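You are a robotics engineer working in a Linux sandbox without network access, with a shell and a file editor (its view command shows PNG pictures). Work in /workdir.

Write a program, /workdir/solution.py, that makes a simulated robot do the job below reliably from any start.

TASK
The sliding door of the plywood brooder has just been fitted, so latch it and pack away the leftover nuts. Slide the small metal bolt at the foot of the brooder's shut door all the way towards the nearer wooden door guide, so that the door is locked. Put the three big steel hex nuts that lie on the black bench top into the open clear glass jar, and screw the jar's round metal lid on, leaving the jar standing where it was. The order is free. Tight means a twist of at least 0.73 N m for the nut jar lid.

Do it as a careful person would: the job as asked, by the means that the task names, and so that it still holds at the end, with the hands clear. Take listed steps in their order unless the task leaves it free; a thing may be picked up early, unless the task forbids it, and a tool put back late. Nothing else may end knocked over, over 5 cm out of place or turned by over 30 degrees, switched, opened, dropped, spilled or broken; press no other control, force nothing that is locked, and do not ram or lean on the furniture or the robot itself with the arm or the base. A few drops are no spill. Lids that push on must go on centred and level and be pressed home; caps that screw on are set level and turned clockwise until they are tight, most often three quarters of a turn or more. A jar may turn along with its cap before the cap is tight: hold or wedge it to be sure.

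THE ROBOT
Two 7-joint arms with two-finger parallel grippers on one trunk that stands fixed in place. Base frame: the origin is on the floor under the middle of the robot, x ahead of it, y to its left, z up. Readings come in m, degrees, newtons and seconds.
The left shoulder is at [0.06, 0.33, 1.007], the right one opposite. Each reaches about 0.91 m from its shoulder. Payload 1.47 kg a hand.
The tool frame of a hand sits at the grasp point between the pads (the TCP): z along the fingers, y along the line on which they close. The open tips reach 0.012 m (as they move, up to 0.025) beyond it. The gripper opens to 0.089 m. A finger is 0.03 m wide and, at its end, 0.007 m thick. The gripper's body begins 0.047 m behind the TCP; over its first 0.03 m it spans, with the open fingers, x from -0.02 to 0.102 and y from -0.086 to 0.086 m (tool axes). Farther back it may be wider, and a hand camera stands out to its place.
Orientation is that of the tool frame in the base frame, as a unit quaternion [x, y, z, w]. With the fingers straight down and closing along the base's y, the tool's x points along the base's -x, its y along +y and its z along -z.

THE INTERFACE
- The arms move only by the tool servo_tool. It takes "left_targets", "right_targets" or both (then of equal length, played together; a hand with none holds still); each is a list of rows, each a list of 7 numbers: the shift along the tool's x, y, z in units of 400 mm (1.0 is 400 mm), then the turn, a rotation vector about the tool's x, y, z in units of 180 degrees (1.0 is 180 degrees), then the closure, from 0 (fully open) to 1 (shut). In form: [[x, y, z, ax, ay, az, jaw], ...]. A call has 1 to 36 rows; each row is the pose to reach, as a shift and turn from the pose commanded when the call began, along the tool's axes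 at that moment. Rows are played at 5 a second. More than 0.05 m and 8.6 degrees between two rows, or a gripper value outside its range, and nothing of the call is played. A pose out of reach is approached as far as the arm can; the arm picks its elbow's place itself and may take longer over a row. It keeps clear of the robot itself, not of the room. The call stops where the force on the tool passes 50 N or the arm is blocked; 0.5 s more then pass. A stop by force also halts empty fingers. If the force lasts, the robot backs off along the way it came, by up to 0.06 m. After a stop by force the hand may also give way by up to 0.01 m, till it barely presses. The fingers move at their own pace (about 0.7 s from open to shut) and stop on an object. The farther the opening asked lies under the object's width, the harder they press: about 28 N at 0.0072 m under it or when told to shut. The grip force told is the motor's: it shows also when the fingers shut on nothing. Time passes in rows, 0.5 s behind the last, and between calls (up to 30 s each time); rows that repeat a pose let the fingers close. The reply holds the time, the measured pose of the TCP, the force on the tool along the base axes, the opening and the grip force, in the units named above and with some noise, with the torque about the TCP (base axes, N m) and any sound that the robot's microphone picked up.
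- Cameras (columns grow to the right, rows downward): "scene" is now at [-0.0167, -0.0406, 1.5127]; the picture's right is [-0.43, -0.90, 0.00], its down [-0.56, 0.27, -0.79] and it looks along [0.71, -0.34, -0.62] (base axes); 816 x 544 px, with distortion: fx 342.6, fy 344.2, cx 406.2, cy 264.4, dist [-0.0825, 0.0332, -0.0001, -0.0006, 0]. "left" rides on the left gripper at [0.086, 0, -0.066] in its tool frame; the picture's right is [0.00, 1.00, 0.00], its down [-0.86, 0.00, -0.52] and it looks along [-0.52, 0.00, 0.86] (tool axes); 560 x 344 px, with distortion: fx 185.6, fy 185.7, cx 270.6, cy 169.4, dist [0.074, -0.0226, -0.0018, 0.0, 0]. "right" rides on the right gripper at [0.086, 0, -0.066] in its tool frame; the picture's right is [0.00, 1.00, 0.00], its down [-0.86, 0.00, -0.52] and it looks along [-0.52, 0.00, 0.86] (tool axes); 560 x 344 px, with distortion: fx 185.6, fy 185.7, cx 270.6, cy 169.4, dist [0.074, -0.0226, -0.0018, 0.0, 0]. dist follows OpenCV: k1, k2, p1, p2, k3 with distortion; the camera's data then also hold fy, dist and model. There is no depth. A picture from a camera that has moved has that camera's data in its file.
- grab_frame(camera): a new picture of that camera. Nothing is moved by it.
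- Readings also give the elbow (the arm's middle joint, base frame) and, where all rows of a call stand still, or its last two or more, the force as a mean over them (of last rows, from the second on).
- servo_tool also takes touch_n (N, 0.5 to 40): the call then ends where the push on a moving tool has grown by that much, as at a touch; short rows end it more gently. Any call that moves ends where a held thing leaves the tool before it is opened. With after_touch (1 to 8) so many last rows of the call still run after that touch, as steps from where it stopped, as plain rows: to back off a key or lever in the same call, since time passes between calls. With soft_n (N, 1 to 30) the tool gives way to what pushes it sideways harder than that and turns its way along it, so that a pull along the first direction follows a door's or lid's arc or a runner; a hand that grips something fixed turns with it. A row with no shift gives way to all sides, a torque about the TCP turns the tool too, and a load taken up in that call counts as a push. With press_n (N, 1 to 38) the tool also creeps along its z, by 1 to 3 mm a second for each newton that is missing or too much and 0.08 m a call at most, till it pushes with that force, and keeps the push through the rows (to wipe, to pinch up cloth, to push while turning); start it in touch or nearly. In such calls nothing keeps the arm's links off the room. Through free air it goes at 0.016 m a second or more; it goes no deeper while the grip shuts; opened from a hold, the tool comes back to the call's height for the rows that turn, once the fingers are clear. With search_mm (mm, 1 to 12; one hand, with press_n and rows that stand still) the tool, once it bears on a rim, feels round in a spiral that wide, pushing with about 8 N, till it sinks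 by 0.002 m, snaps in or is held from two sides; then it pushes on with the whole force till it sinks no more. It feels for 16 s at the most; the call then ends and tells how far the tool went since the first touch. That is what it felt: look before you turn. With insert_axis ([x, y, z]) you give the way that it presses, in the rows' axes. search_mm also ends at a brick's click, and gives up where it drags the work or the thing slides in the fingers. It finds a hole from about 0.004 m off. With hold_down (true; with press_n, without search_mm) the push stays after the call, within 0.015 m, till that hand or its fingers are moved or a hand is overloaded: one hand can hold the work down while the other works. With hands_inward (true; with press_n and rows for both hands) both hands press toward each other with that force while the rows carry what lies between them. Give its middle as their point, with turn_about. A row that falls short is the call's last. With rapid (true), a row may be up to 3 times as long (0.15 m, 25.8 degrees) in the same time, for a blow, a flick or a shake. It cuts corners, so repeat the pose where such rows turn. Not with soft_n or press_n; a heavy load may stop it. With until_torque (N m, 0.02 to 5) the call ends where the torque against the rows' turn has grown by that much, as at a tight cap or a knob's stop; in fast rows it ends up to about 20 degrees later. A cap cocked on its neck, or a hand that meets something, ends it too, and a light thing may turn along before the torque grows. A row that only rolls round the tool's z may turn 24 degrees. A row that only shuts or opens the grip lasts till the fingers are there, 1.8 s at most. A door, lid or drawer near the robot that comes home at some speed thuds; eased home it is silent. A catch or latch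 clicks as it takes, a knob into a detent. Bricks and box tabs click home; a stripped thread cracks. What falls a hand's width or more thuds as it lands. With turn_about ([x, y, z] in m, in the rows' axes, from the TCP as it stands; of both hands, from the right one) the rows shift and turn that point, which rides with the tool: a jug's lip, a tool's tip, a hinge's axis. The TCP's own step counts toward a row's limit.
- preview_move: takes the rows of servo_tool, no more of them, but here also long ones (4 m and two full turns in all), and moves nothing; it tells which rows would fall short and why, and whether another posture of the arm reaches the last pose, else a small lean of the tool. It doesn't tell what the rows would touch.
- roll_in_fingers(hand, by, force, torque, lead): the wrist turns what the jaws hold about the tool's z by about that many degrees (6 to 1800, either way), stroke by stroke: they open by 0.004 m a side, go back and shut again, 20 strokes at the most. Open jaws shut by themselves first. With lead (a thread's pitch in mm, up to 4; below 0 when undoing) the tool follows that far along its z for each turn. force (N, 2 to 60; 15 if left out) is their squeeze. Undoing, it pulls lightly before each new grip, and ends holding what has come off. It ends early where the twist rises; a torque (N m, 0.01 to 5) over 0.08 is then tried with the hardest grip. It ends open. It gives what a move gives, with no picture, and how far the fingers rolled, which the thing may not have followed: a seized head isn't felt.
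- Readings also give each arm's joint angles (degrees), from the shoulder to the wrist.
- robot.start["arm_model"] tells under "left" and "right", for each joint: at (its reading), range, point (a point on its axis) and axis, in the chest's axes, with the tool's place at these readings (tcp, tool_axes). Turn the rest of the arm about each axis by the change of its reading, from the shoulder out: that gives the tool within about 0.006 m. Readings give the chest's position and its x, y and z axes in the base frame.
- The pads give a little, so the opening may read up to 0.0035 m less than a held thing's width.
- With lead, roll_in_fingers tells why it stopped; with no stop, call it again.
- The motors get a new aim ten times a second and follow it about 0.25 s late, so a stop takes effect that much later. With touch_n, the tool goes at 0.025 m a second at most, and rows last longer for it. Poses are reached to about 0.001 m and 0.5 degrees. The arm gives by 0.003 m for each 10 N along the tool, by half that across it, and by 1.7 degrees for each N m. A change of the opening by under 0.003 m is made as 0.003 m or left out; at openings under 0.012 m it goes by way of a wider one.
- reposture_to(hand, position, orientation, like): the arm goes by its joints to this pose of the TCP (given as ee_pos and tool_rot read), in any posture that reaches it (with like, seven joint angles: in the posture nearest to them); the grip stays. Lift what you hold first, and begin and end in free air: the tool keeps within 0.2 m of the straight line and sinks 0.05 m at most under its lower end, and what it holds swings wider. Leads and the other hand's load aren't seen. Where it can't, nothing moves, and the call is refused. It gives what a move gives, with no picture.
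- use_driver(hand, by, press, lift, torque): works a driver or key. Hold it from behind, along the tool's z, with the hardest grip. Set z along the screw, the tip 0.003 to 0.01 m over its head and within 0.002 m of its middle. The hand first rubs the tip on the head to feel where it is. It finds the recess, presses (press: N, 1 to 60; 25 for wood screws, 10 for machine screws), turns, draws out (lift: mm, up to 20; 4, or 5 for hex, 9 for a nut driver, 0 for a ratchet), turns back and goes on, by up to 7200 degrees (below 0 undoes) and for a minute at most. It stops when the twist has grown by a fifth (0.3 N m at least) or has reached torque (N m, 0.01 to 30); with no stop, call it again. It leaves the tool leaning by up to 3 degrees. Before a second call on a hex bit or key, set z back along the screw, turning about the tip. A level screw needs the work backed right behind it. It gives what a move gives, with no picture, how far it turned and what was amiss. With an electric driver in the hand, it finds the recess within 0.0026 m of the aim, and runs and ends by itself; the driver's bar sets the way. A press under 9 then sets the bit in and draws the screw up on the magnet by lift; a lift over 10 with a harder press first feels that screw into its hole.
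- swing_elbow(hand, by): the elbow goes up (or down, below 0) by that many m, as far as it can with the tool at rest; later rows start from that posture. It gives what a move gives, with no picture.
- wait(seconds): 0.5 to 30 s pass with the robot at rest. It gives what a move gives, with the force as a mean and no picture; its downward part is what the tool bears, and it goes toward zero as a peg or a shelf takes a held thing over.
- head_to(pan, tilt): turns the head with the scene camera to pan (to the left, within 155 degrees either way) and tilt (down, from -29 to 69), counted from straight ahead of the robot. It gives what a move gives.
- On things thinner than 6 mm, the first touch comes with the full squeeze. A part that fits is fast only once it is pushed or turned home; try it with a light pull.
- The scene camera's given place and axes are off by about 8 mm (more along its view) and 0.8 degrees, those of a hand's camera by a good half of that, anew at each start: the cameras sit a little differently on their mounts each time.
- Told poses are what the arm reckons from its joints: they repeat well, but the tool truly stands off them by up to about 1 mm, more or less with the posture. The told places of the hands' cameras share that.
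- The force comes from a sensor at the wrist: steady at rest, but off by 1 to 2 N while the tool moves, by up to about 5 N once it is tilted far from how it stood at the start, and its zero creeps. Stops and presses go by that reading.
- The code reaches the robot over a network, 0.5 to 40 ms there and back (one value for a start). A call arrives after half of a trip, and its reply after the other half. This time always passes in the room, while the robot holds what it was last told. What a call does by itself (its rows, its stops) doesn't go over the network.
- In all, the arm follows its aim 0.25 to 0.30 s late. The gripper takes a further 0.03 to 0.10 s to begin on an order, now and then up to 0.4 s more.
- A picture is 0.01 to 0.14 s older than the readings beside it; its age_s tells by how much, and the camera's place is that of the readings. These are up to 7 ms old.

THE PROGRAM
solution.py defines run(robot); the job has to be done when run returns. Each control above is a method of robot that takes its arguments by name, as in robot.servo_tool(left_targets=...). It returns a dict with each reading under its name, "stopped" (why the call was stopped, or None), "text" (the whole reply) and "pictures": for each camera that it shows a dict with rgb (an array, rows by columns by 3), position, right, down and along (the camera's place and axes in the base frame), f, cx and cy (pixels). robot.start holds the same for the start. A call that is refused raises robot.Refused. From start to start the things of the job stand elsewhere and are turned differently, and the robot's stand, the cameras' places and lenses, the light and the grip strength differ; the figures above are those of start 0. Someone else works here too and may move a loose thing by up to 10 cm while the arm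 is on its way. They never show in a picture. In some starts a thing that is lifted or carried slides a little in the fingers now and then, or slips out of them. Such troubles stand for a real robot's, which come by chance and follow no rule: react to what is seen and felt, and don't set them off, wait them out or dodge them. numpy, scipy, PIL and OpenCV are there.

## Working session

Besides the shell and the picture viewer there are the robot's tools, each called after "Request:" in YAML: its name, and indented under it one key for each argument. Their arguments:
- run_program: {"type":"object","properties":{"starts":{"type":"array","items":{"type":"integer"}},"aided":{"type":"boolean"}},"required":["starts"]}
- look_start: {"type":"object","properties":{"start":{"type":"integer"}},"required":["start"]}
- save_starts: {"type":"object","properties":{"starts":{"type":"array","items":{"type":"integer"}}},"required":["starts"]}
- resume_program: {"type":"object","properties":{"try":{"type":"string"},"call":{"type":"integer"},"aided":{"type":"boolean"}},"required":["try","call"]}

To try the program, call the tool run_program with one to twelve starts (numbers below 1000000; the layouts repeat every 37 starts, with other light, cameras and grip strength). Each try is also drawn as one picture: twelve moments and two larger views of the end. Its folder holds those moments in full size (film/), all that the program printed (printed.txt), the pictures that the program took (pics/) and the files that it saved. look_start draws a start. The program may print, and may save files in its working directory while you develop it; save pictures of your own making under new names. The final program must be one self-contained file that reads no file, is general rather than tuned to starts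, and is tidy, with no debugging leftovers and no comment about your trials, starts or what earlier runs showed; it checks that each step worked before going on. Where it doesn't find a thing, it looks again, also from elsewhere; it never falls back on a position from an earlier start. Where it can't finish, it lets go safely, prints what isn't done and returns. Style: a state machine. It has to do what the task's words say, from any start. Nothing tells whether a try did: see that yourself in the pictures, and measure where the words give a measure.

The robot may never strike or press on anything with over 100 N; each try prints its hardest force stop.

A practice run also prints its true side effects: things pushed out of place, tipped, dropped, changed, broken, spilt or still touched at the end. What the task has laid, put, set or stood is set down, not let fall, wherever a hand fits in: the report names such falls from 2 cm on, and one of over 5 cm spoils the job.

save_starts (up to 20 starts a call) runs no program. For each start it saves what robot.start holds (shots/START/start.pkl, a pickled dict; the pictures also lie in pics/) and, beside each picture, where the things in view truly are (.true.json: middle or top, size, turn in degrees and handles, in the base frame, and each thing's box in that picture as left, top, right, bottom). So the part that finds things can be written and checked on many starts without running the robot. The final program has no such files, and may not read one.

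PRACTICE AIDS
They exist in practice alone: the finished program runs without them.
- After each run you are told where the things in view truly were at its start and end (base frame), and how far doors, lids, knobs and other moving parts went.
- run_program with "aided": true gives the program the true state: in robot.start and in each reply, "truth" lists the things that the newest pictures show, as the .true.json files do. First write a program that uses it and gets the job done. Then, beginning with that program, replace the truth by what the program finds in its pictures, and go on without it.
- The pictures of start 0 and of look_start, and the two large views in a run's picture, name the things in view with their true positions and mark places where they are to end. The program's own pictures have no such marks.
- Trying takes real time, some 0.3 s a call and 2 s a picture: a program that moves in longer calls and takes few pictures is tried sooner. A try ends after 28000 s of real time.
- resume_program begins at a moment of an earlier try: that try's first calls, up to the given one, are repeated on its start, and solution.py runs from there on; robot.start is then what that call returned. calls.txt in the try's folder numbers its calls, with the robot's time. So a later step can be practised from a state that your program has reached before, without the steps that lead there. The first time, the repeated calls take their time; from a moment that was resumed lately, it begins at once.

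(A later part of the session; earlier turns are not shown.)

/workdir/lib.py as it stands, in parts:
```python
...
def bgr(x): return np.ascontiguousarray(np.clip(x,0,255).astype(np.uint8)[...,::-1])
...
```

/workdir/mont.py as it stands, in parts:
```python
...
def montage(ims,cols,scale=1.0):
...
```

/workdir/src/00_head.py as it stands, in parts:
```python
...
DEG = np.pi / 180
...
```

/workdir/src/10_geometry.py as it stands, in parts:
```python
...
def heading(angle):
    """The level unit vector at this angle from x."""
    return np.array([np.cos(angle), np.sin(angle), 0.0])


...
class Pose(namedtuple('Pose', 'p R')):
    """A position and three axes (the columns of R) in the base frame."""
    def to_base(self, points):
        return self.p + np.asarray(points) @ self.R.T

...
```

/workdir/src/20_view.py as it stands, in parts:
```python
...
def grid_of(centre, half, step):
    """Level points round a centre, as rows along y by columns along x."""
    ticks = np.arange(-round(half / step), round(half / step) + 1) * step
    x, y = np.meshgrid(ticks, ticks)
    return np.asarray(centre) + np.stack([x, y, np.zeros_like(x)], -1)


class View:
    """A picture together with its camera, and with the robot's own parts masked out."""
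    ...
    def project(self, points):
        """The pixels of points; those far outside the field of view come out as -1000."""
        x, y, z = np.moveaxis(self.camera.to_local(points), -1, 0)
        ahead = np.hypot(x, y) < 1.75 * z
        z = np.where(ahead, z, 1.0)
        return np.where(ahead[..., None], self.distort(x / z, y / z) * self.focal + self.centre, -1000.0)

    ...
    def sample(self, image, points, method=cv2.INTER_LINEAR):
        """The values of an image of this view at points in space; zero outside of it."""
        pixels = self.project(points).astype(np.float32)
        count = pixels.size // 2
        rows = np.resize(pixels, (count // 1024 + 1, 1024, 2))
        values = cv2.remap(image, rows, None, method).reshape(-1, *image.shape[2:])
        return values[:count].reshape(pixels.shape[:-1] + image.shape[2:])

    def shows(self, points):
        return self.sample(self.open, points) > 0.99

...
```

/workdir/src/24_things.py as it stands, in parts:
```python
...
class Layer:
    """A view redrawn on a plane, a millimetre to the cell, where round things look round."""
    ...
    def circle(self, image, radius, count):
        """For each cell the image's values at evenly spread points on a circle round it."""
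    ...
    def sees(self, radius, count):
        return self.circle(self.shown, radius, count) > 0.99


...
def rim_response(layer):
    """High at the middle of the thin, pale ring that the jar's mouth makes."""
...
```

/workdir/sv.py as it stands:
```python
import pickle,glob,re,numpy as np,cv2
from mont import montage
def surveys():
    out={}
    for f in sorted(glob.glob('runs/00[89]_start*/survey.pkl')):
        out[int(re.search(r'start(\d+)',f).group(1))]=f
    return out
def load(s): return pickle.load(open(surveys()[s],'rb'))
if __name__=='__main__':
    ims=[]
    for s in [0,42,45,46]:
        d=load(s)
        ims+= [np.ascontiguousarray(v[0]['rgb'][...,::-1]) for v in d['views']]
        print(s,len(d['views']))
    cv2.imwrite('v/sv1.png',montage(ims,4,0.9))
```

```bash
cd /workdir && grep -n '==\|!!' runs/010_start0/log.txt | head -30; awk 'NR<=150' runs/010_start0/log.txt | cut -c1-200
```

```text
1:== search #0 t0 worker left
2:== make_room #0 t0 worker right
5:== calibrate #1 t4 worker right
22:== choose #9 t16 worker right
23:== latch #9 t16 worker right
38:== choose #19 t45 worker right
39:== fetch_nut #19 t45 worker right
50:== drop_nut #26 t60 worker right
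59:== choose #32 t68 worker right
60:== fetch_nut #32 t68 worker right
71:== drop_nut #39 t83 worker right
80:== choose #45 t92 worker right
81:== fetch_nut #45 t92 worker right
92:== drop_nut #52 t108 worker right
109:== choose #62 t124 worker right
110:== survey #62 t124 worker right
124:== choose #68 t135 worker right
125:== fetch_nut #68 t135 worker right
136:== drop_nut #75 t154 worker right
145:== choose #81 t162 worker right
146:== survey #81 t162 worker right
152:!!  the right hand fell short by 0.046 m
153:== recover #84 t167 worker right
156:== make_room #86 t170 worker right
159:== survey #87 t171 worker right
177:== choose #97 t184 worker right
178:== fetch_lid #97 t184 worker right
189:== seat_lid #104 t200 worker right
204:!!  the lid did not sink onto the neck
205:== recover #112 t211 worker right
== search #0 t0 worker left
== make_room #0 t0 worker right
   plan cost 0.48 route 0 az 135 lean 0
  #1 t4 servo l n12  [0.0310 0.7602 1.1991] F [-0.1 -0.1 0.3] Tz -0.01 o0.0887 g0  
== calibrate #1 t4 worker right
   plan cost 0.20 route 0 az 90 lean 20
  #2 t7 servo r n13  [0.0402 0.0776 1.1076] F [-0.1 0.5 1.0] Tz 0.01 o0.0887 g0  
  #3 pic right or bolt[-0.003 0.008 0.916]now0.022 hex nut[0.075 0.151 0.886] nut jar[-0.005 0.241 0.931] hex nut[0.155 0.152 0.886] hex nut[-0.055 0.141 0.886] jar lid[0.135 0.241 0.886]
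   plan cost 0.28 route 0 az 125 lean 5
  #4 t9 servo r n8  [0.0130 0.2668 1.1604] F [-0.1 -0.1 -0.1] Tz 0.00 o0.0887 g0  
  #5 pic right or bolt[-0.003 0.008 0.916]now0.022 hex nut[0.075 0.151 0.886] nut jar[-0.005 0.241 0.931] hex nut[0.155 0.152 0.886] hex nut[-0.055 0.141 0.886] jar lid[0.135 0.241 0.886]
   plan cost 0.24 route 0 az 20 lean -15
  #6 t13 servo r n16  [0.0331 0.1891 1.0917] F [0.1 -0.1 -0.1] Tz 0.01 o0.0887 g0  
  #7 pic right or bolt[-0.003 0.008 0.916]now0.022 hex nut[0.075 0.151 0.886] nut jar[-0.005 0.241 0.931] hex nut[0.155 0.152 0.886] hex nut[-0.055 0.141 0.886] jar lid[0.135 0.241 0.886]
   plan cost 0.26 route 0 az 300 lean -15
  #8 t16 servo r n12  [0.0468 0.2230 1.1216] F [0.1 0.0 0.1] Tz -0.01 o0.0887 g0  
  #9 pic right or bolt[-0.003 0.008 0.916]now0.022 hex nut[0.075 0.151 0.886] nut jar[-0.005 0.241 0.931] hex nut[0.155 0.152 0.886] hex nut[-0.055 0.141 0.886] jar lid[0.135 0.241 0.886]
   see lid 3 0.3 [0.1368 0.2330 0.8930]0.84
   see rim 3 0.3 [-0.0031 0.2318 0.9830]0.80
   see nut 3 0.3 [-0.0529 0.1322 0.8930]0.96 [0.0770 0.1428 0.8930]0.85 [0.1572 0.1433 0.8930]0.82
   stock nuts ['[-0.0529 0.1322 0.8930]', '[0.0770 0.1428 0.8930]', '[0.1572 0.1433 0.8930]'] lid [0.1368 0.2330 0.8930] jar [-0.0031 0.2318 0.9830] False
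== choose #9 t16 worker right
== latch #9 t16 worker right
  #10 t21 servo r n4  [0.0484 0.2125 1.1215] F [-0.1 -0.1 0.1] Tz 0.00 o0.0000 g23  
   plan cost 1.05 route 0 az 90 lean 20
  #11 t26 servo r n22  [0.0273 0.0749 1.0535] F [-0.0 0.3 0.5] Tz -0.01 o0.0000 g23  
  #12 pic right or bolt[-0.001 -0.002 0.916]now0.022 hex nut[0.076 0.141 0.886] nut jar[-0.004 0.231 0.931] hex nut[0.157 0.141 0.886] hex nut[-0.054 0.131 0.886] jar lid[0.136 0.231 0.886]
   see rim 1 0.3
  #13 t34 servo r n34 {'touch_n': 5} [0.0267 0.0299 0.9309] F [-0.4 -0.1 0.5] Tz 0.01 o0.0000 g23  
  #14 t38 servo r n20 {'touch_n': 12} [-0.0049 0.0311 0.9319] F [9.9 -2.0 -1.3] Tz 0.15 o0.0000 g22  
  #15 t41 servo r n9  [-0.0072 0.0729 1.0524] F [-0.5 0.2 0.9] Tz 0.02 o0.0000 g24  
  #16 t42 servo r n2  [-0.0031 0.0745 1.0536] F [-0.4 -0.0 0.5] Tz 0.01 o0.0000 g23  
  #17 t44 servo r n4  [-0.0032 0.0745 1.0536] F [-0.4 -0.0 0.7] Tz 0.01 o0.0887 g0  
   plan cost 1.22 route 0 az 90 lean 15
  #18 t45 servo r n3  [0.0074 0.0293 1.0254] F [-0.1 0.3 0.4] Tz 0.00 o0.0887 g0  
  #19 pic right or bolt[-0.023 -0.001 0.916]now-0.0 hex nut[0.076 0.141 0.886] nut jar[-0.004 0.231 0.931] hex nut[0.157 0.141 0.886] hex nut[-0.054 0.131 0.886] jar lid[0.136 0.231 0.886]
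   travel 0.024000000000000028
== choose #19 t45 worker right
== fetch_nut #19 t45 worker right
  #20 t47 servo r n4  [0.0074 0.0295 1.0256] F [-0.4 0.2 0.8] Tz 0.01 o0.0473 g0  
   plan cost 0.80 route 0 az 120 lean 0
  #21 t49 servo r n6  [-0.0533 0.1322 1.0564] F [-0.4 0.1 0.1] Tz 0.00 o0.0473 g0  
  #22 pic right or bolt[-0.023 -0.001 0.916]now-0.0 hex nut[0.076 0.141 0.886] nut jar[-0.004 0.231 0.931] hex nut[0.157 0.141 0.886] hex nut[-0.054 0.131 0.886] jar lid[0.136 0.231 0.886]
   see rim 1 0.3 [-0.0041 0.2317 0.9830]0.77
   see nut 1 0.012 [-0.0539 0.1317 0.8930]0.89
  #23 t50 servo r n3  [-0.0538 0.1321 1.0066] F [-0.3 0.1 0.3] Tz 0.00 o0.0473 g0  
  #24 t56 servo r n26 {'touch_n': 5} [-0.0533 0.1315 0.9076] F [-0.1 0.3 0.0] Tz 0.00 o0.0473 g0  
  #25 t57 servo r n4  [-0.0531 0.1315 0.9077] F [-0.1 0.4 0.6] Tz 0.00 o0.0299 g28  
  #26 t60 servo r n9  [-0.0537 0.1311 1.0560] F [-0.3 -0.0 -0.2] Tz -0.01 o0.0299 g28  
== drop_nut #26 t60 worker right
   plan cost 0.05 route 0 az 120 lean 0
  #27 t61 servo r n5  [-0.0022 0.2323 1.0556] F [-0.2 0.1 -0.3] Tz 0.00 o0.0299 g28  
  #28 pic right or bolt[-0.023 -0.001 0.916]now-0.0 hex nut[0.076 0.141 0.886] nut jar[-0.004 0.231 0.931] hex nut[0.157 0.141 0.886] hex nut[-0.002 0.232 1.034] jar lid[0.136 0.231 0.886]
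   see rim 1 0.14 [-0.0041 0.2313 0.9830]0.81
  #29 t62 servo r n2  [-0.0033 0.2318 1.0554] F [-0.1 0.1 -0.2] Tz 0.00 o0.0299 g28  
  #30 t65 servo r n12 {'touch_n': 3} [-0.0031 0.2317 1.0116] F [-0.4 0.1 -0.2] Tz 0.00 o0.0299 g28  
  #31 t67 servo r n4  [-0.0031 0.2317 1.0117] F [-0.4 -0.0 0.3] Tz 0.00 o0.0380 g0  
  #32 t68 servo r n4  [-0.0029 0.2315 1.0556] F [-0.0 0.1 0.1] Tz -0.01 o0.0380 g0  
== choose #32 t68 worker right
== fetch_nut #32 t68 worker right
  #33 t70 servo r n4  [-0.0028 0.2315 1.0556] F [0.0 0.0 0.3] Tz 0.00 o0.0467 g0  
   plan cost 0.24 route 0 az 75 lean 0
  #34 t72 servo r n7  [0.0767 0.1422 1.0548] F [-0.1 0.1 0.2] Tz 0.00 o0.0467 g0  
  #35 pic right or bolt[-0.023 -0.001 0.916]now-0.0 hex nut[0.076 0.141 0.886] nut jar[-0.004 0.231 0.931] hex nut[0.157 0.141 0.886] hex nut[-0.015 0.220 0.890] jar lid[0.136 0.231 0.886]
   see rim 1 0.3 [-0.0040 0.2316 0.9830]0.83
   see nut 1 0.012 [0.0767 0.1427 0.8930]0.89
  #36 t73 servo r n3  [0.0767 0.1435 1.0075] F [-0.1 0.4 0.2] Tz 0.00 o0.0467 g0  
  #37 t79 servo r n27 {'touch_n': 5} [0.0771 0.1419 0.9074] F [-0.3 0.1 -0.1] Tz 0.00 o0.0467 g0  
  #38 t81 servo r n4  [0.0771 0.1420 0.9075] F [-0.3 0.3 0.2] Tz 0.00 o0.0307 g28  
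  #39 t83 servo r n9  [0.0771 0.1410 1.0555] F [-0.3 -0.0 -0.1] Tz 0.00 o0.0307 g28  
== drop_nut #39 t83 worker right
   plan cost 0.13 route 0 az 75 lean 0
  #40 t85 servo r n6  [-0.0042 0.2316 1.0551] F [0.1 -0.1 -0.4] Tz -0.01 o0.0307 g28  
  #41 pic right or bolt[-0.023 -0.001 0.916]now-0.0 hex nut[-0.004 0.230 1.034] nut jar[-0.004 0.231 0.931] hex nut[0.157 0.141 0.886] hex nut[-0.015 0.220 0.890] jar lid[0.136 0.231 0.886]
   see rim 1 0.14 [-0.0045 0.2318 0.9830]0.72
  #42 t86 servo r n2  [-0.0041 0.2310 1.0554] F [-0.1 -0.1 -0.4] Tz 0.00 o0.0307 g28  
  #43 t89 servo r n12 {'touch_n': 3} [-0.0051 0.2328 1.0116] F [-0.4 0.2 -0.2] Tz 0.00 o0.0307 g28  
  #44 t90 servo r n4  [-0.0052 0.2327 1.0117] F [-0.2 -0.1 0.2] Tz 0.00 o0.0377 g0  
  #45 t92 servo r n4  [-0.0045 0.2319 1.0545] F [-0.2 0.1 0.1] Tz 0.00 o0.0377 g0  
== choose #45 t92 worker right
== fetch_nut #45 t92 worker right
  #46 t93 servo r n4  [-0.0045 0.2319 1.0544] F [-0.2 0.1 0.2] Tz 0.00 o0.0467 g0  
   plan cost 0.88 route 0 az 0 lean -12
  #47 t96 servo r n12  [0.1582 0.1441 1.0590] F [0.0 -0.1 0.0] Tz 0.01 o0.0467 g0  
  #48 pic right or bolt[-0.023 -0.001 0.916]now-0.0 hex nut[0.003 0.246 0.896]t25 nut jar[-0.003 0.232 0.931] hex nut[0.157 0.141 0.886] hex nut[-0.014 0.220 0.890] jar lid[0.136 0.231 0.886]
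   see rim 1 0.3
   see nut 1 0.012 [0.1572 0.1431 0.8930]0.90
  #49 t98 servo r n3  [0.1570 0.1435 1.0097] F [0.0 -0.1 -0.2] Tz 0.01 o0.0467 g0  
  #50 t104 servo r n26 {'touch_n': 5} [0.1575 0.1427 0.9093] F [-0.1 -0.1 0.0] Tz 0.01 o0.0467 g0  
  #51 t106 servo r n4  [0.1575 0.1428 0.9094] F [0.3 0.1 0.1] Tz 0.01 o0.0299 g28  
  #52 t108 servo r n9  [0.1574 0.1422 1.0576] F [-0.1 -0.2 -0.4] Tz 0.00 o0.0299 g28  
== drop_nut #52 t108 worker right
   plan cost 0.23 route 0 az 0 lean -12
  #53 t110 servo r n8  [-0.0037 0.2321 1.0570] F [0.0 0.0 -0.5] Tz 0.00 o0.0299 g28  
  #54 pic right or bolt[-0.023 -0.001 0.916]now-0.0 hex nut[0.003 0.246 0.896]t25 nut jar[-0.003 0.232 0.931] hex nut[-0.004 0.232 1.034] hex nut[-0.014 0.220 0.890] jar lid[0.136 0.231 0.886]
   see rim 1 0.14
   plan cost 0.07 route 0 az 0 lean -12
  #55 t111 servo r n4  [0.0566 0.2324 1.0978] F [0.0 0.0 -0.4] Tz 0.00 o0.0299 g28  
  #56 pic right or bolt[-0.023 -0.001 0.916]now-0.0 hex nut[0.003 0.246 0.896]t25 nut jar[-0.003 0.232 0.931] hex nut[0.056 0.231 1.075] hex nut[-0.014 0.220 0.890] jar lid[0.136 0.231 0.886]
   see rim 1 0.14
   plan cost 0.09 route 0 az 0 lean -12
  #57 t113 servo r n6  [-0.0638 0.2322 1.1263] F [-0.1 -0.1 -0.6] Tz 0.01 o0.0299 g28  
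  #58 pic right or bolt[-0.023 -0.001 0.916]now-0.0 hex nut[0.003 0.246 0.896]t25 nut jar[-0.003 0.232 0.931] hex nut[-0.065 0.231 1.103] hex nut[-0.014 0.220 0.890] jar lid[0.136 0.231 0.886]
   see rim 1 0.14 [-0.0027 0.2336 0.9830]0.94
  #59 t114 servo r n2  [-0.0638 0.2323 1.1261] F [-0.1 -0.0 -0.4] Tz 0.01 o0.0299 g28  
  #60 t121 servo r n30 {'touch_n': 3} [-0.0639 0.2321 1.0135] F [0.1 -0.1 -0.3] Tz 0.00 o0.0299 g28  
  #61 t122 servo r n4  [-0.0639 0.2321 1.0135] F [0.0 -0.1 0.1] Tz 0.00 o0.0380 g0  thud
  #62 t124 servo r n7  [-0.0635 0.2326 1.1265] F [-0.1 -0.2 -0.1] Tz 0.00 o0.0380 g0  
== choose #62 t124 worker right
== survey #62 t124 worker right
   plan cost 0.55 route 0 az 125 lean 5
  #63 t128 servo r n18  [0.0129 0.2658 1.1597] F [-0.4 -0.3 0.4] Tz 0.00 o0.0380 g0  
  #64 pic right or bolt[-0.023 -0.001 0.916]now-0.0 hex nut[0.003 0.246 0.896]t25 nut jar[-0.003 0.232 0.931] hex nut[-0.064 0.221 0.886]t180 hex nut[-0.014 0.220 0.890] jar lid[0.136 0.231 0.886]
   plan cost 0.25 route 0 az 20 lean -15
  #65 t132 servo r n16  [0.0323 0.1902 1.0924] F [0.0 -0.1 -0.1] Tz 0.01 o0.0380 g0  
  #66 pic right or bolt[-0.023 -0.001 0.916]now-0.0 hex nut[0.003 0.246 0.896]t25 nut jar[-0.003 0.232 0.931] hex nut[-0.064 0.221 0.886]t180 hex nut[-0.014 0.220 0.890] jar lid[0.136 0.231 0.886]
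   plan cost 0.26 route 0 az 300 lean -15
  #67 t135 servo r n12  [0.0474 0.2222 1.1206] F [-0.1 -0.1 0.3] Tz 0.00 o0.0380 g0  
  #68 pic right or bolt[-0.023 -0.001 0.916]now-0.0 hex nut[0.003 0.246 0.896]t25 nut jar[-0.003 0.232 0.931] hex nut[-0.064 0.221 0.886]t180 hex nut[-0.014 0.220 0.890] jar lid[0.136 0.231 0.886]
   see lid 3 0.3 [0.1369 0.2328 0.8930]0.85
   see rim 3 0.3 [-0.0027 0.2323 0.9830]0.68
   see nut 3 0.3 [-0.0151 0.2210 0.8930]0.53 [-0.0644 0.2221 0.8930]0.46
   stock nuts ['[-0.0644 0.2221 0.8930]'] lid [0.1369 0.2328 0.8930] jar [-0.0027 0.2323 0.9830] False
== choose #68 t135 worker right
== fetch_nut #68 t135 worker right
  #69 t139 servo r n4  [0.0473 0.2220 1.1206] F [-0.1 -0.1 0.5] Tz 0.00 o0.0467 g0  
   plan cost 1.96 route 0 az 195 lean 24
  #70 t143 servo r n16  [-0.0645 0.2224 1.0601] F [0.2 -0.4 -0.3] Tz 0.02 o0.0467 g0  
  #71 pic right or bolt[-0.023 -0.001 0.916]now-0.0 hex nut[0.003 0.246 0.896]t25 nut jar[-0.003 0.232 0.931] hex nut[-0.064 0.221 0.886]t180 hex nut[-0.014 0.220 0.890] jar lid[0.136 0.231 0.886]
   see rim 1 0.3 [-0.0028 0.2306 0.9830]0.64
   see nut 1 0.012 [-0.0645 0.2210 0.8930]0.90
  #72 t144 servo r n3  [-0.0646 0.2210 1.0109] F [0.1 -0.4 -0.4] Tz 0.03 o0.0467 g0  
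  #73 t150 servo r n26 {'touch_n': 5} [-0.0646 0.2212 0.9114] F [0.3 -0.1 -0.3] Tz 0.03 o0.0467 g0  
  #74 t152 servo r n4  [-0.0646 0.2212 0.9115] F [0.3 -0.3 -0.1] Tz 0.02 o0.0299 g28  
  #75 t154 servo r n9  [-0.0644 0.2212 1.0595] F [0.4 -0.4 -0.9] Tz 0.02 o0.0299 g27  
== drop_nut #75 t154 worker right
   plan cost 0.05 route 0 az 195 lean 24
  #76 t156 servo r n4  [-0.0020 0.2325 1.0590] F [0.1 -0.1 -0.8] Tz 0.00 o0.0299 g28  
  #77 pic right or bolt[-0.023 -0.001 0.916]now-0.0 hex nut[0.003 0.246 0.896]t25 nut jar[-0.003 0.232 0.931] hex nut[-0.002 0.232 1.034]t180 hex nut[-0.014 0.220 0.890] jar lid[0.136 0.231 0.886]
   see rim 1 0.14 [-0.0024 0.2310 0.9830]0.76
  #78 t157 servo r n2  [-0.0030 0.2313 1.0592] F [0.3 -0.4 -0.8] Tz 0.03 o0.0299 g28  
  #79 t160 servo r n12 {'touch_n': 3} [-0.0016 0.2308 1.0150] F [0.3 -0.4 -0.7] Tz 0.03 o0.0299 g28  
  #80 t161 servo r n4  [-0.0016 0.2307 1.0151] F [0.2 -0.5 -0.4] Tz 0.04 o0.0380 g0  
  #81 t162 servo r n4  [-0.0018 0.2316 1.0592] F [0.3 -0.3 -0.6] Tz 0.02 o0.0380 g0  
== choose #81 t162 worker right
== survey #81 t162 worker right
   plan cost 1.43 route 0 az 200 lean 5
  #82 t164 servo r n5  [-0.0157 0.1718 1.1609] F [0.1 0.0 0.0] Tz 0.00 o0.0380 g0  
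  #83 pic right or bolt[-0.023 -0.001 0.916]now-0.0 hex nut[0.002 0.246 0.896]t26 nut jar[-0.003 0.232 0.931] hex nut[-0.002 0.216 0.905]t170 hex nut[-0.014 0.220 0.890] jar lid[0.136 0.231 0.886]
   plan cost 0.48 route 0 az 20 lean -15
```

```bash
cd /workdir && cat > lg.sh <<'EOF'
#!/bin/bash
# lg.sh run from to : compact log
awk -v a=$2 -v b=$3 'NR>=a && NR<=b' $1/log.txt | sed 's/or bolt\[[^]]*\]now[-0-9.]*//; s/hex nut/N/g; s/nut jar/J/; s/jar lid/L/; s/the force on the tool changed by as much as was asked/TOUCH/; s/{.touch_n.: \([0-9]*\)}/tn\1/; s/0\.\([0-9]\)/.\1/g; s/ servo / /' | cut -c1-${4:-170}
EOF
chmod +x lg.sh; ./lg.sh runs/010_start0 146 222; grep -n 'not to be seen' -B22 runs/010_start0/log.txt | cut -c1-220 | head -30
```

```text
== survey #81 t162 worker right
   plan cost 1.43 route 0 az 200 lean 5
  #82 t164 r n5  [-.0157 .1718 1.1609] F [.1 .0 .0] Tz .00 o.0380 g0  
  #83 pic right  N[.002 .246 .896]t26 J[-.003 .232 .931] N[-.002 .216 .905]t170 N[-.014 .220 .890] L[.136 .231 .886]
   plan cost .48 route 0 az 20 lean -15
  #84 t167 r n25  [.0067 .1824 1.1292] F [.4 -.6 -.5] Tz .02 o.0380 g0  
!!  the right hand fell short by .046 m
== recover #84 t167 worker right
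  #85 t168 l n4  [.0341 .7497 1.1992] F [.2 -.4 .3] Tz -.01 o.0887 g0  
  #86 t170 r n4  [.0052 .1807 1.1298] F [.1 -.1 -.2] Tz .01 o.0884 g0  
== make_room #86 t170 worker right
   plan cost .00 route 0 az 135 lean 0
  #87 t171 l n2  [.0339 .7500 1.2002] F [.1 -.1 .3] Tz .00 o.0887 g0  
== survey #87 t171 worker right
   plan cost 1.08 route 1 az 150 lean 5
  #88 t172 repos r n0  [-.0104 .2409 1.1606] F [-.1 -.1 .0] Tz .01 o.0884 g0  
  #89 t173 r n2  [-.0103 .2407 1.1603] F [-.3 -.3 .2] Tz .00 o.0884 g0  
  #90 pic right  N[.002 .246 .896]t26 J[-.003 .232 .931] N[-.002 .216 .905]t170 N[-.014 .220 .890] L[.136 .231 .886]
   plan cost 1.48 route 1 az 45 lean -15
  #91 t176 repos r n0  [-.0876 .1965 1.2228] F [.3 -.3 -.3] Tz .01 o.0884 g0  
  #92 t178 repos r n0  [-.0776 .1458 1.1740] F [-.3 -.4 .0] Tz -.01 o.0884 g0  
  #93 t180 repos r n0  [.0391 .1791 1.0912] F [-.3 -.8 -.2] Tz .01 o.0884 g0  
  #94 t180 r n2  [.0398 .1795 1.0923] F [-.1 -.2 -.3] Tz .00 o.0884 g0  
  #95 pic right  N[.002 .246 .896]t26 J[-.003 .232 .931] N[-.002 .216 .905]t170 N[-.014 .220 .890] L[.136 .231 .886]
   plan cost .64 route 0 az 325 lean -25
  #96 t184 r n12  [.0046 .2383 1.1134] F [.2 -.4 .2] Tz .01 o.0884 g0  
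  #97 pic right  N[.002 .246 .896]t26 J[-.003 .232 .931] N[-.002 .216 .905]t170 N[-.014 .220 .890] L[.136 .231 .886]
   see lid 3 .3 [.1368 .2329 .8930].85
   see rim 3 .3 [-.0028 .2326 .9830].73
   see nut 3 .3
   stock nuts [] lid [.1368 .2329 .8930] jar [-.0028 .2326 .9830] False
== choose #97 t184 worker right
== fetch_lid #97 t184 worker right
  #98 t187 r n4  [.0047 .2383 1.1136] F [.1 -.4 .2] Tz .01 o.0884 g0  
   plan cost .33 route 0 az 300 lean 0
  #99 t189 r n6  [.1372 .2342 1.0484] F [-.4 -.1 .5] Tz .00 o.0884 g0  
  #100 pic right  N[.002 .246 .896]t26 J[-.003 .232 .931] N[-.002 .216 .905]t170 N[-.014 .220 .890] L[.136 .231 .886]
   see rim 1 .3
   see lid 1 .012 [.1373 .2326 .8930].88
  #101 t190 r n3  [.1366 .2319 .9994] F [-.1 .3 .2] Tz .00 o.0884 g0  
  #102 t196 r n26 tn5 [.1371 .2329 .9004] F [-.4 -.2 .1] Tz .00 o.0884 g0  
  #103 t198 r n4  [.1373 .2329 .9008] F [.0 -.3 .8] Tz .00 o.0731 g28  
  #104 t200 r n9  [.1372 .2320 1.0486] F [.1 -.1 .2] Tz .00 o.0731 g28  
== seat_lid #104 t200 worker right
   plan cost .31 route 0 az 300 lean -0
  #105 t202 r n6  [-.0026 .2325 1.0488] F [.1 -.2 -.1] Tz .00 o.0731 g28  
  #106 pic right  N[.002 .246 .896]t26 J[-.003 .232 .931] N[-.002 .216 .905]t170 N[-.014 .220 .890] L[-.002 .231 1.034]
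   see rim 1 .14
   plan cost .09 route 0 az 300 lean -0
  #107 t204 r n4  [.0276 .1811 1.0886] F [.0 .0 .1] Tz .00 o.0731 g28  
  #108 pic right  N[.002 .246 .896]t26 J[-.003 .232 .931] N[-.002 .216 .905]t170 N[-.014 .220 .890] L[.028 .179 1.074]
   see rim 1 .14
   plan cost .12 route 0 az 300 lean -0
  #109 t205 r n6  [-.0331 .2841 1.1195] F [-.1 -.2 .0] Tz .00 o.0731 g28  
  #110 pic right  N[.002 .246 .896]t26 J[-.003 .232 .931] N[-.002 .216 .905]t170 N[-.014 .220 .890] L[-.033 .282 1.105]
   see rim 1 .14 [-.0020 .2324 .9830].62
  #111 t208 r n9  [-.0332 .2842 1.0169] F [-.2 .1 .0] Tz .01 o.0731 g28  
  #112 t211 r n14 tn4 [-.0321 .2845 .9928] F [.4 -.4 1.6] Tz .01 o.0731 g28  
!!  the lid did not sink onto the neck
== recover #112 t211 worker right
  #113 t212 l n4  [.0341 .7503 1.2005] F [.1 .4 .4] Tz .00 o.0887 g0  
  #114 t214 r n3  [-.0330 .2843 1.0481] F [.0 .0 .3] Tz .00 o.0731 g28  
   plan cost .45 route 0 az 300 lean -0
  #115 t215 r n7  [.1374 .2341 1.0487] F [-.1 -.1 .2] Tz .00 o.0731 g28  
  #116 t223 r n36 tn4 [.1380 .2322 .9077] F [-.4 -.8 1.6] Tz .02 o.0731 g28  
  #117 t224 r n3 tn4 [.1379 .2332 .9008] F [1.2 .2 3.8] Tz .01 o.0731 g28  
  #118 t226 r n4  [.1378 .2333 .9009] F [.1 -.1 .2] Tz .00 o.0887 g0  
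  #119 t229 r n12  [.1377 .2333 1.0427] F [-.8 .1 .4] Tz .00 o.0887 g0  
  #120 t230 r n2  [.1377 .2336 1.0447] F [-.1 -.0 .3] Tz .00 o.0887 g0  
  #121 t231 r n4  [.1377 .2335 1.0449] F [-.1 -.1 .3] Tz .00 o.0887 g0  
== make_room #121 t231 worker right
   plan cost .00 route 0 az 135 lean 0
  #122 t232 l n2  [.0341 .7503 1.2004] F [.1 .4 .6] Tz .00 o.0887 g0  
== survey #122 t232 worker right
   plan cost .77 route 0 az 100 lean 5
  #123 t238 r n23  [.0467 .2804 1.1600] F [.0 -.3 -.1] Tz .00 o.0887 g0  
  #124 pic right  N[.002 .246 .896]t26 J[-.003 .232 .931] N[-.002 .216 .905]t170 N[-.014 .220 .890] L[.138 .232 .886]
582-  #319 pic right or bolt[-0.023 -0.001 0.916]now-0.0 hex nut[0.002 0.246 0.896]t26 nut jar[-0.003 0.232 0.931] hex nut[-0.002 0.216 0.905]t171 hex nut[-0.014 0.220 0.890] jar lid[-0.018 0.174 1.075]
583-   see rim 1 0.14
584-   plan cost 0.05 route 0 az 255 lean 0
585-  #320 t625 servo r n6  [0.0127 0.2900 1.1185] F [-0.1 -0.1 0.2] Tz 0.00 o0.0739 g28  
586-  #321 pic right or bolt[-0.023 -0.001 0.916]now-0.0 hex nut[0.002 0.246 0.896]t26 nut jar[-0.003 0.232 0.931] hex nut[-0.002 0.216 0.905]t171 hex nut[-0.014 0.220 0.890] jar lid[0.013 0.289 1.104]
587-   see rim 1 0.14 [-0.0019 0.2325 0.9830]0.65
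588-  #322 t627 servo r n9  [0.0132 0.2900 1.0182] F [0.0 -0.1 0.2] Tz 0.00 o0.0739 g27  
589-  #323 t630 servo r n15 {'touch_n': 4} [0.0127 0.2907 0.9987] F [-0.0 0.1 0.3] Tz 0.00 o0.0739 g28 stopped in row 13 (right hand): the force on the tool changed by as mu 
590-  #324 t632 servo r n4  [0.0131 0.2898 0.9989] F [-0.1 -0.0 0.2] Tz 0.00 o0.0884 g0  
591-  #325 t634 servo r n9  [0.0126 0.2899 1.1183] F [0.1 -0.1 0.0] Tz 0.00 o0.0884 g0  
592-== survey #325 t634 worker right
593-   plan cost 1.21 route 0 az 50 lean -15
594-  #326 t640 servo r n22  [0.0476 0.1848 1.1708] F [0.1 -0.2 -0.4] Tz 0.01 o0.0884 g0  
595-  #327 pic right or bolt[-0.023 -0.001 0.916]now-0.0 hex nut[0.002 0.246 0.896]t26 nut jar[-0.003 0.232 0.931] hex nut[-0.002 0.216 0.905]t171 hex nut[-0.014 0.220 0.890] jar lid[0.028 0.346 0.886]t180
596-   plan cost 0.21 route 0 az 355 lean -15
597-  #328 t642 servo r n9  [0.0308 0.2023 1.0913] F [0.1 -0.4 -0.2] Tz 0.02 o0.0884 g0  
598-  #329 pic right or bolt[-0.023 -0.001 0.916]now-0.0 hex nut[0.002 0.246 0.896]t26 nut jar[-0.003 0.232 0.931] hex nut[-0.002 0.216 0.905]t171 hex nut[-0.014 0.220 0.890] jar lid[0.028 0.346 0.886]t180
599-   plan cost 0.30 route 0 az 275 lean -15
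600-  #330 t645 servo r n12  [0.0578 0.2254 1.1220] F [0.0 -0.1 0.6] Tz 0.00 o0.0884 g0  
601-  #331 pic right or bolt[-0.023 -0.001 0.916]now-0.0 hex nut[0.002 0.246 0.896]t26 nut jar[-0.003 0.232 0.931] hex nut[-0.002 0.216 0.905]t171 hex nut[-0.014 0.220 0.890] jar lid[0.028 0.346 0.886]t180
602-   see lid 3 0.3
603-   see lid 3 0.3
604:!!  the lid is not to be seen
```

```bash
cd /workdir && cat >> lib.py <<'EOF'
def run_views(run):
    d=pickle.load(open(f'{run}/views.pkl','rb')); out={}
    for n,p,R,f,c,dist,rgb,op,tool in d['views']:
        v=View(dict(position=p,right=R[:,0],down=R[:,1],along=R[:,2],f=f[0],fy=f[1],cx=c[0],cy=c[1],dist=dist,rgb=rgb))
        v.open=op.astype(np.float32); v.tool=Pose(*tool); out[n]=v
    return out,Pose(*d['frame'])
def masked(v,gain=1.0):
    im=bgr(v.rgb*gain); e=cv2.morphologyEx(v.open,cv2.MORPH_GRADIENT,np.ones((2,2)))>0; im[e]=(0,255,0); return im
EOF
cat > t13.py <<'EOF'
from lib import *
V,F=run_views('runs/010_start0'); ims=[]
for n in [28,54,56,106,108,110]:
    v=V[n]; im=masked(v,1.3); c=F.to_base([-.003,.232,.983])
    for p in v.project(c+0.036*np.array([heading(a) for a in np.arange(24)*15*DEG])): cv2.circle(im,tuple(p.astype(int)),1,(0,0,255),-1)
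    L=Layer(v,Pose(c,np.eye(3)),0.003); r,ok=rim_response(L)
    cv2.putText(im,f'{n} {r.max():.2f} {L.sees(0.033,60)[:,3,3].sum()}',(5,15),0,0.5,(0,255,255)); ims.append(im)
cv2.imwrite('v/t13.png',montage(ims,3,1.1))
EOF
python3 t13.py
```

```text
(no output)
```

View /workdir/v/t13.png

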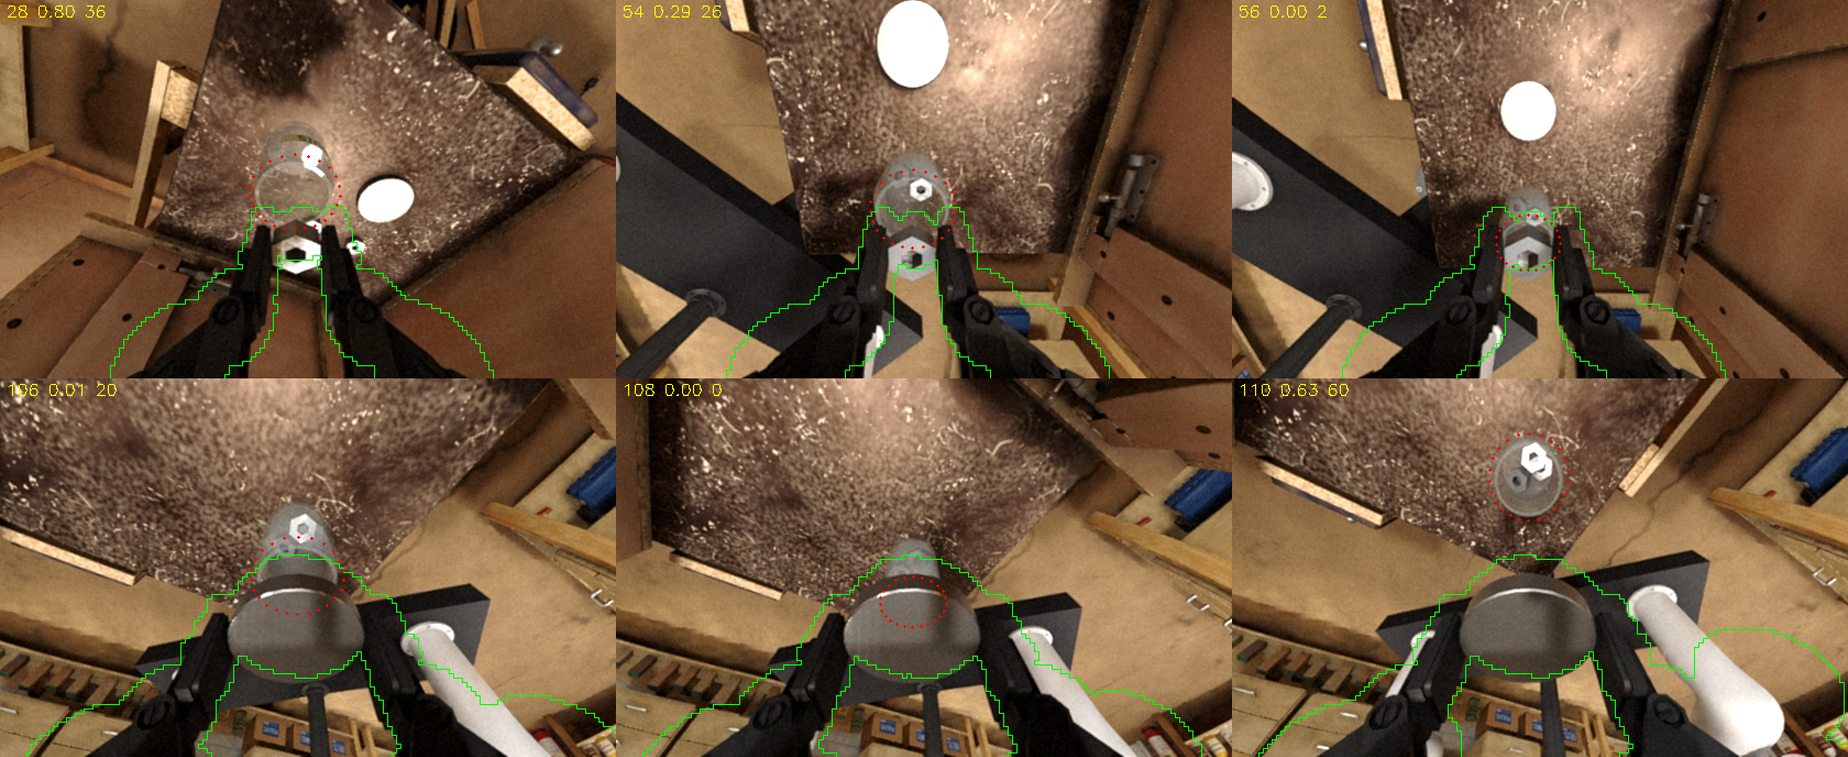

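```bash
cd /workdir && cat > t14.py <<'EOF'
from lib import *
V,F=run_views('runs/010_start0'); ims=[]
c=F.to_base([-.003,.232,.983])
for n in [12,22,28,35,41,48,54,58,71,77,100,106,110]+[k for k in V if k>130][:60:4][:11]:
    v=V[n]
    L=Layer(v,Pose(c,np.eye(3)),0.003); r,ok=rim_response(L)
    P=grid_of(c,0.05,0.0005); im=bgr(v.sample(v.rgb,P,cv2.INTER_CUBIC)*1.4); im[~v.shows(P)]//=2
    cv2.putText(im,f'{n} {r.max():.2f} {L.sees(0.033,60)[:,3,3].sum()}',(5,15),0,0.5,(0,255,255)); ims.append(im)
cv2.imwrite('v/t14.png',montage(ims,8,1.0))
EOF
python3 t14.py
```

```text
(no output)
```

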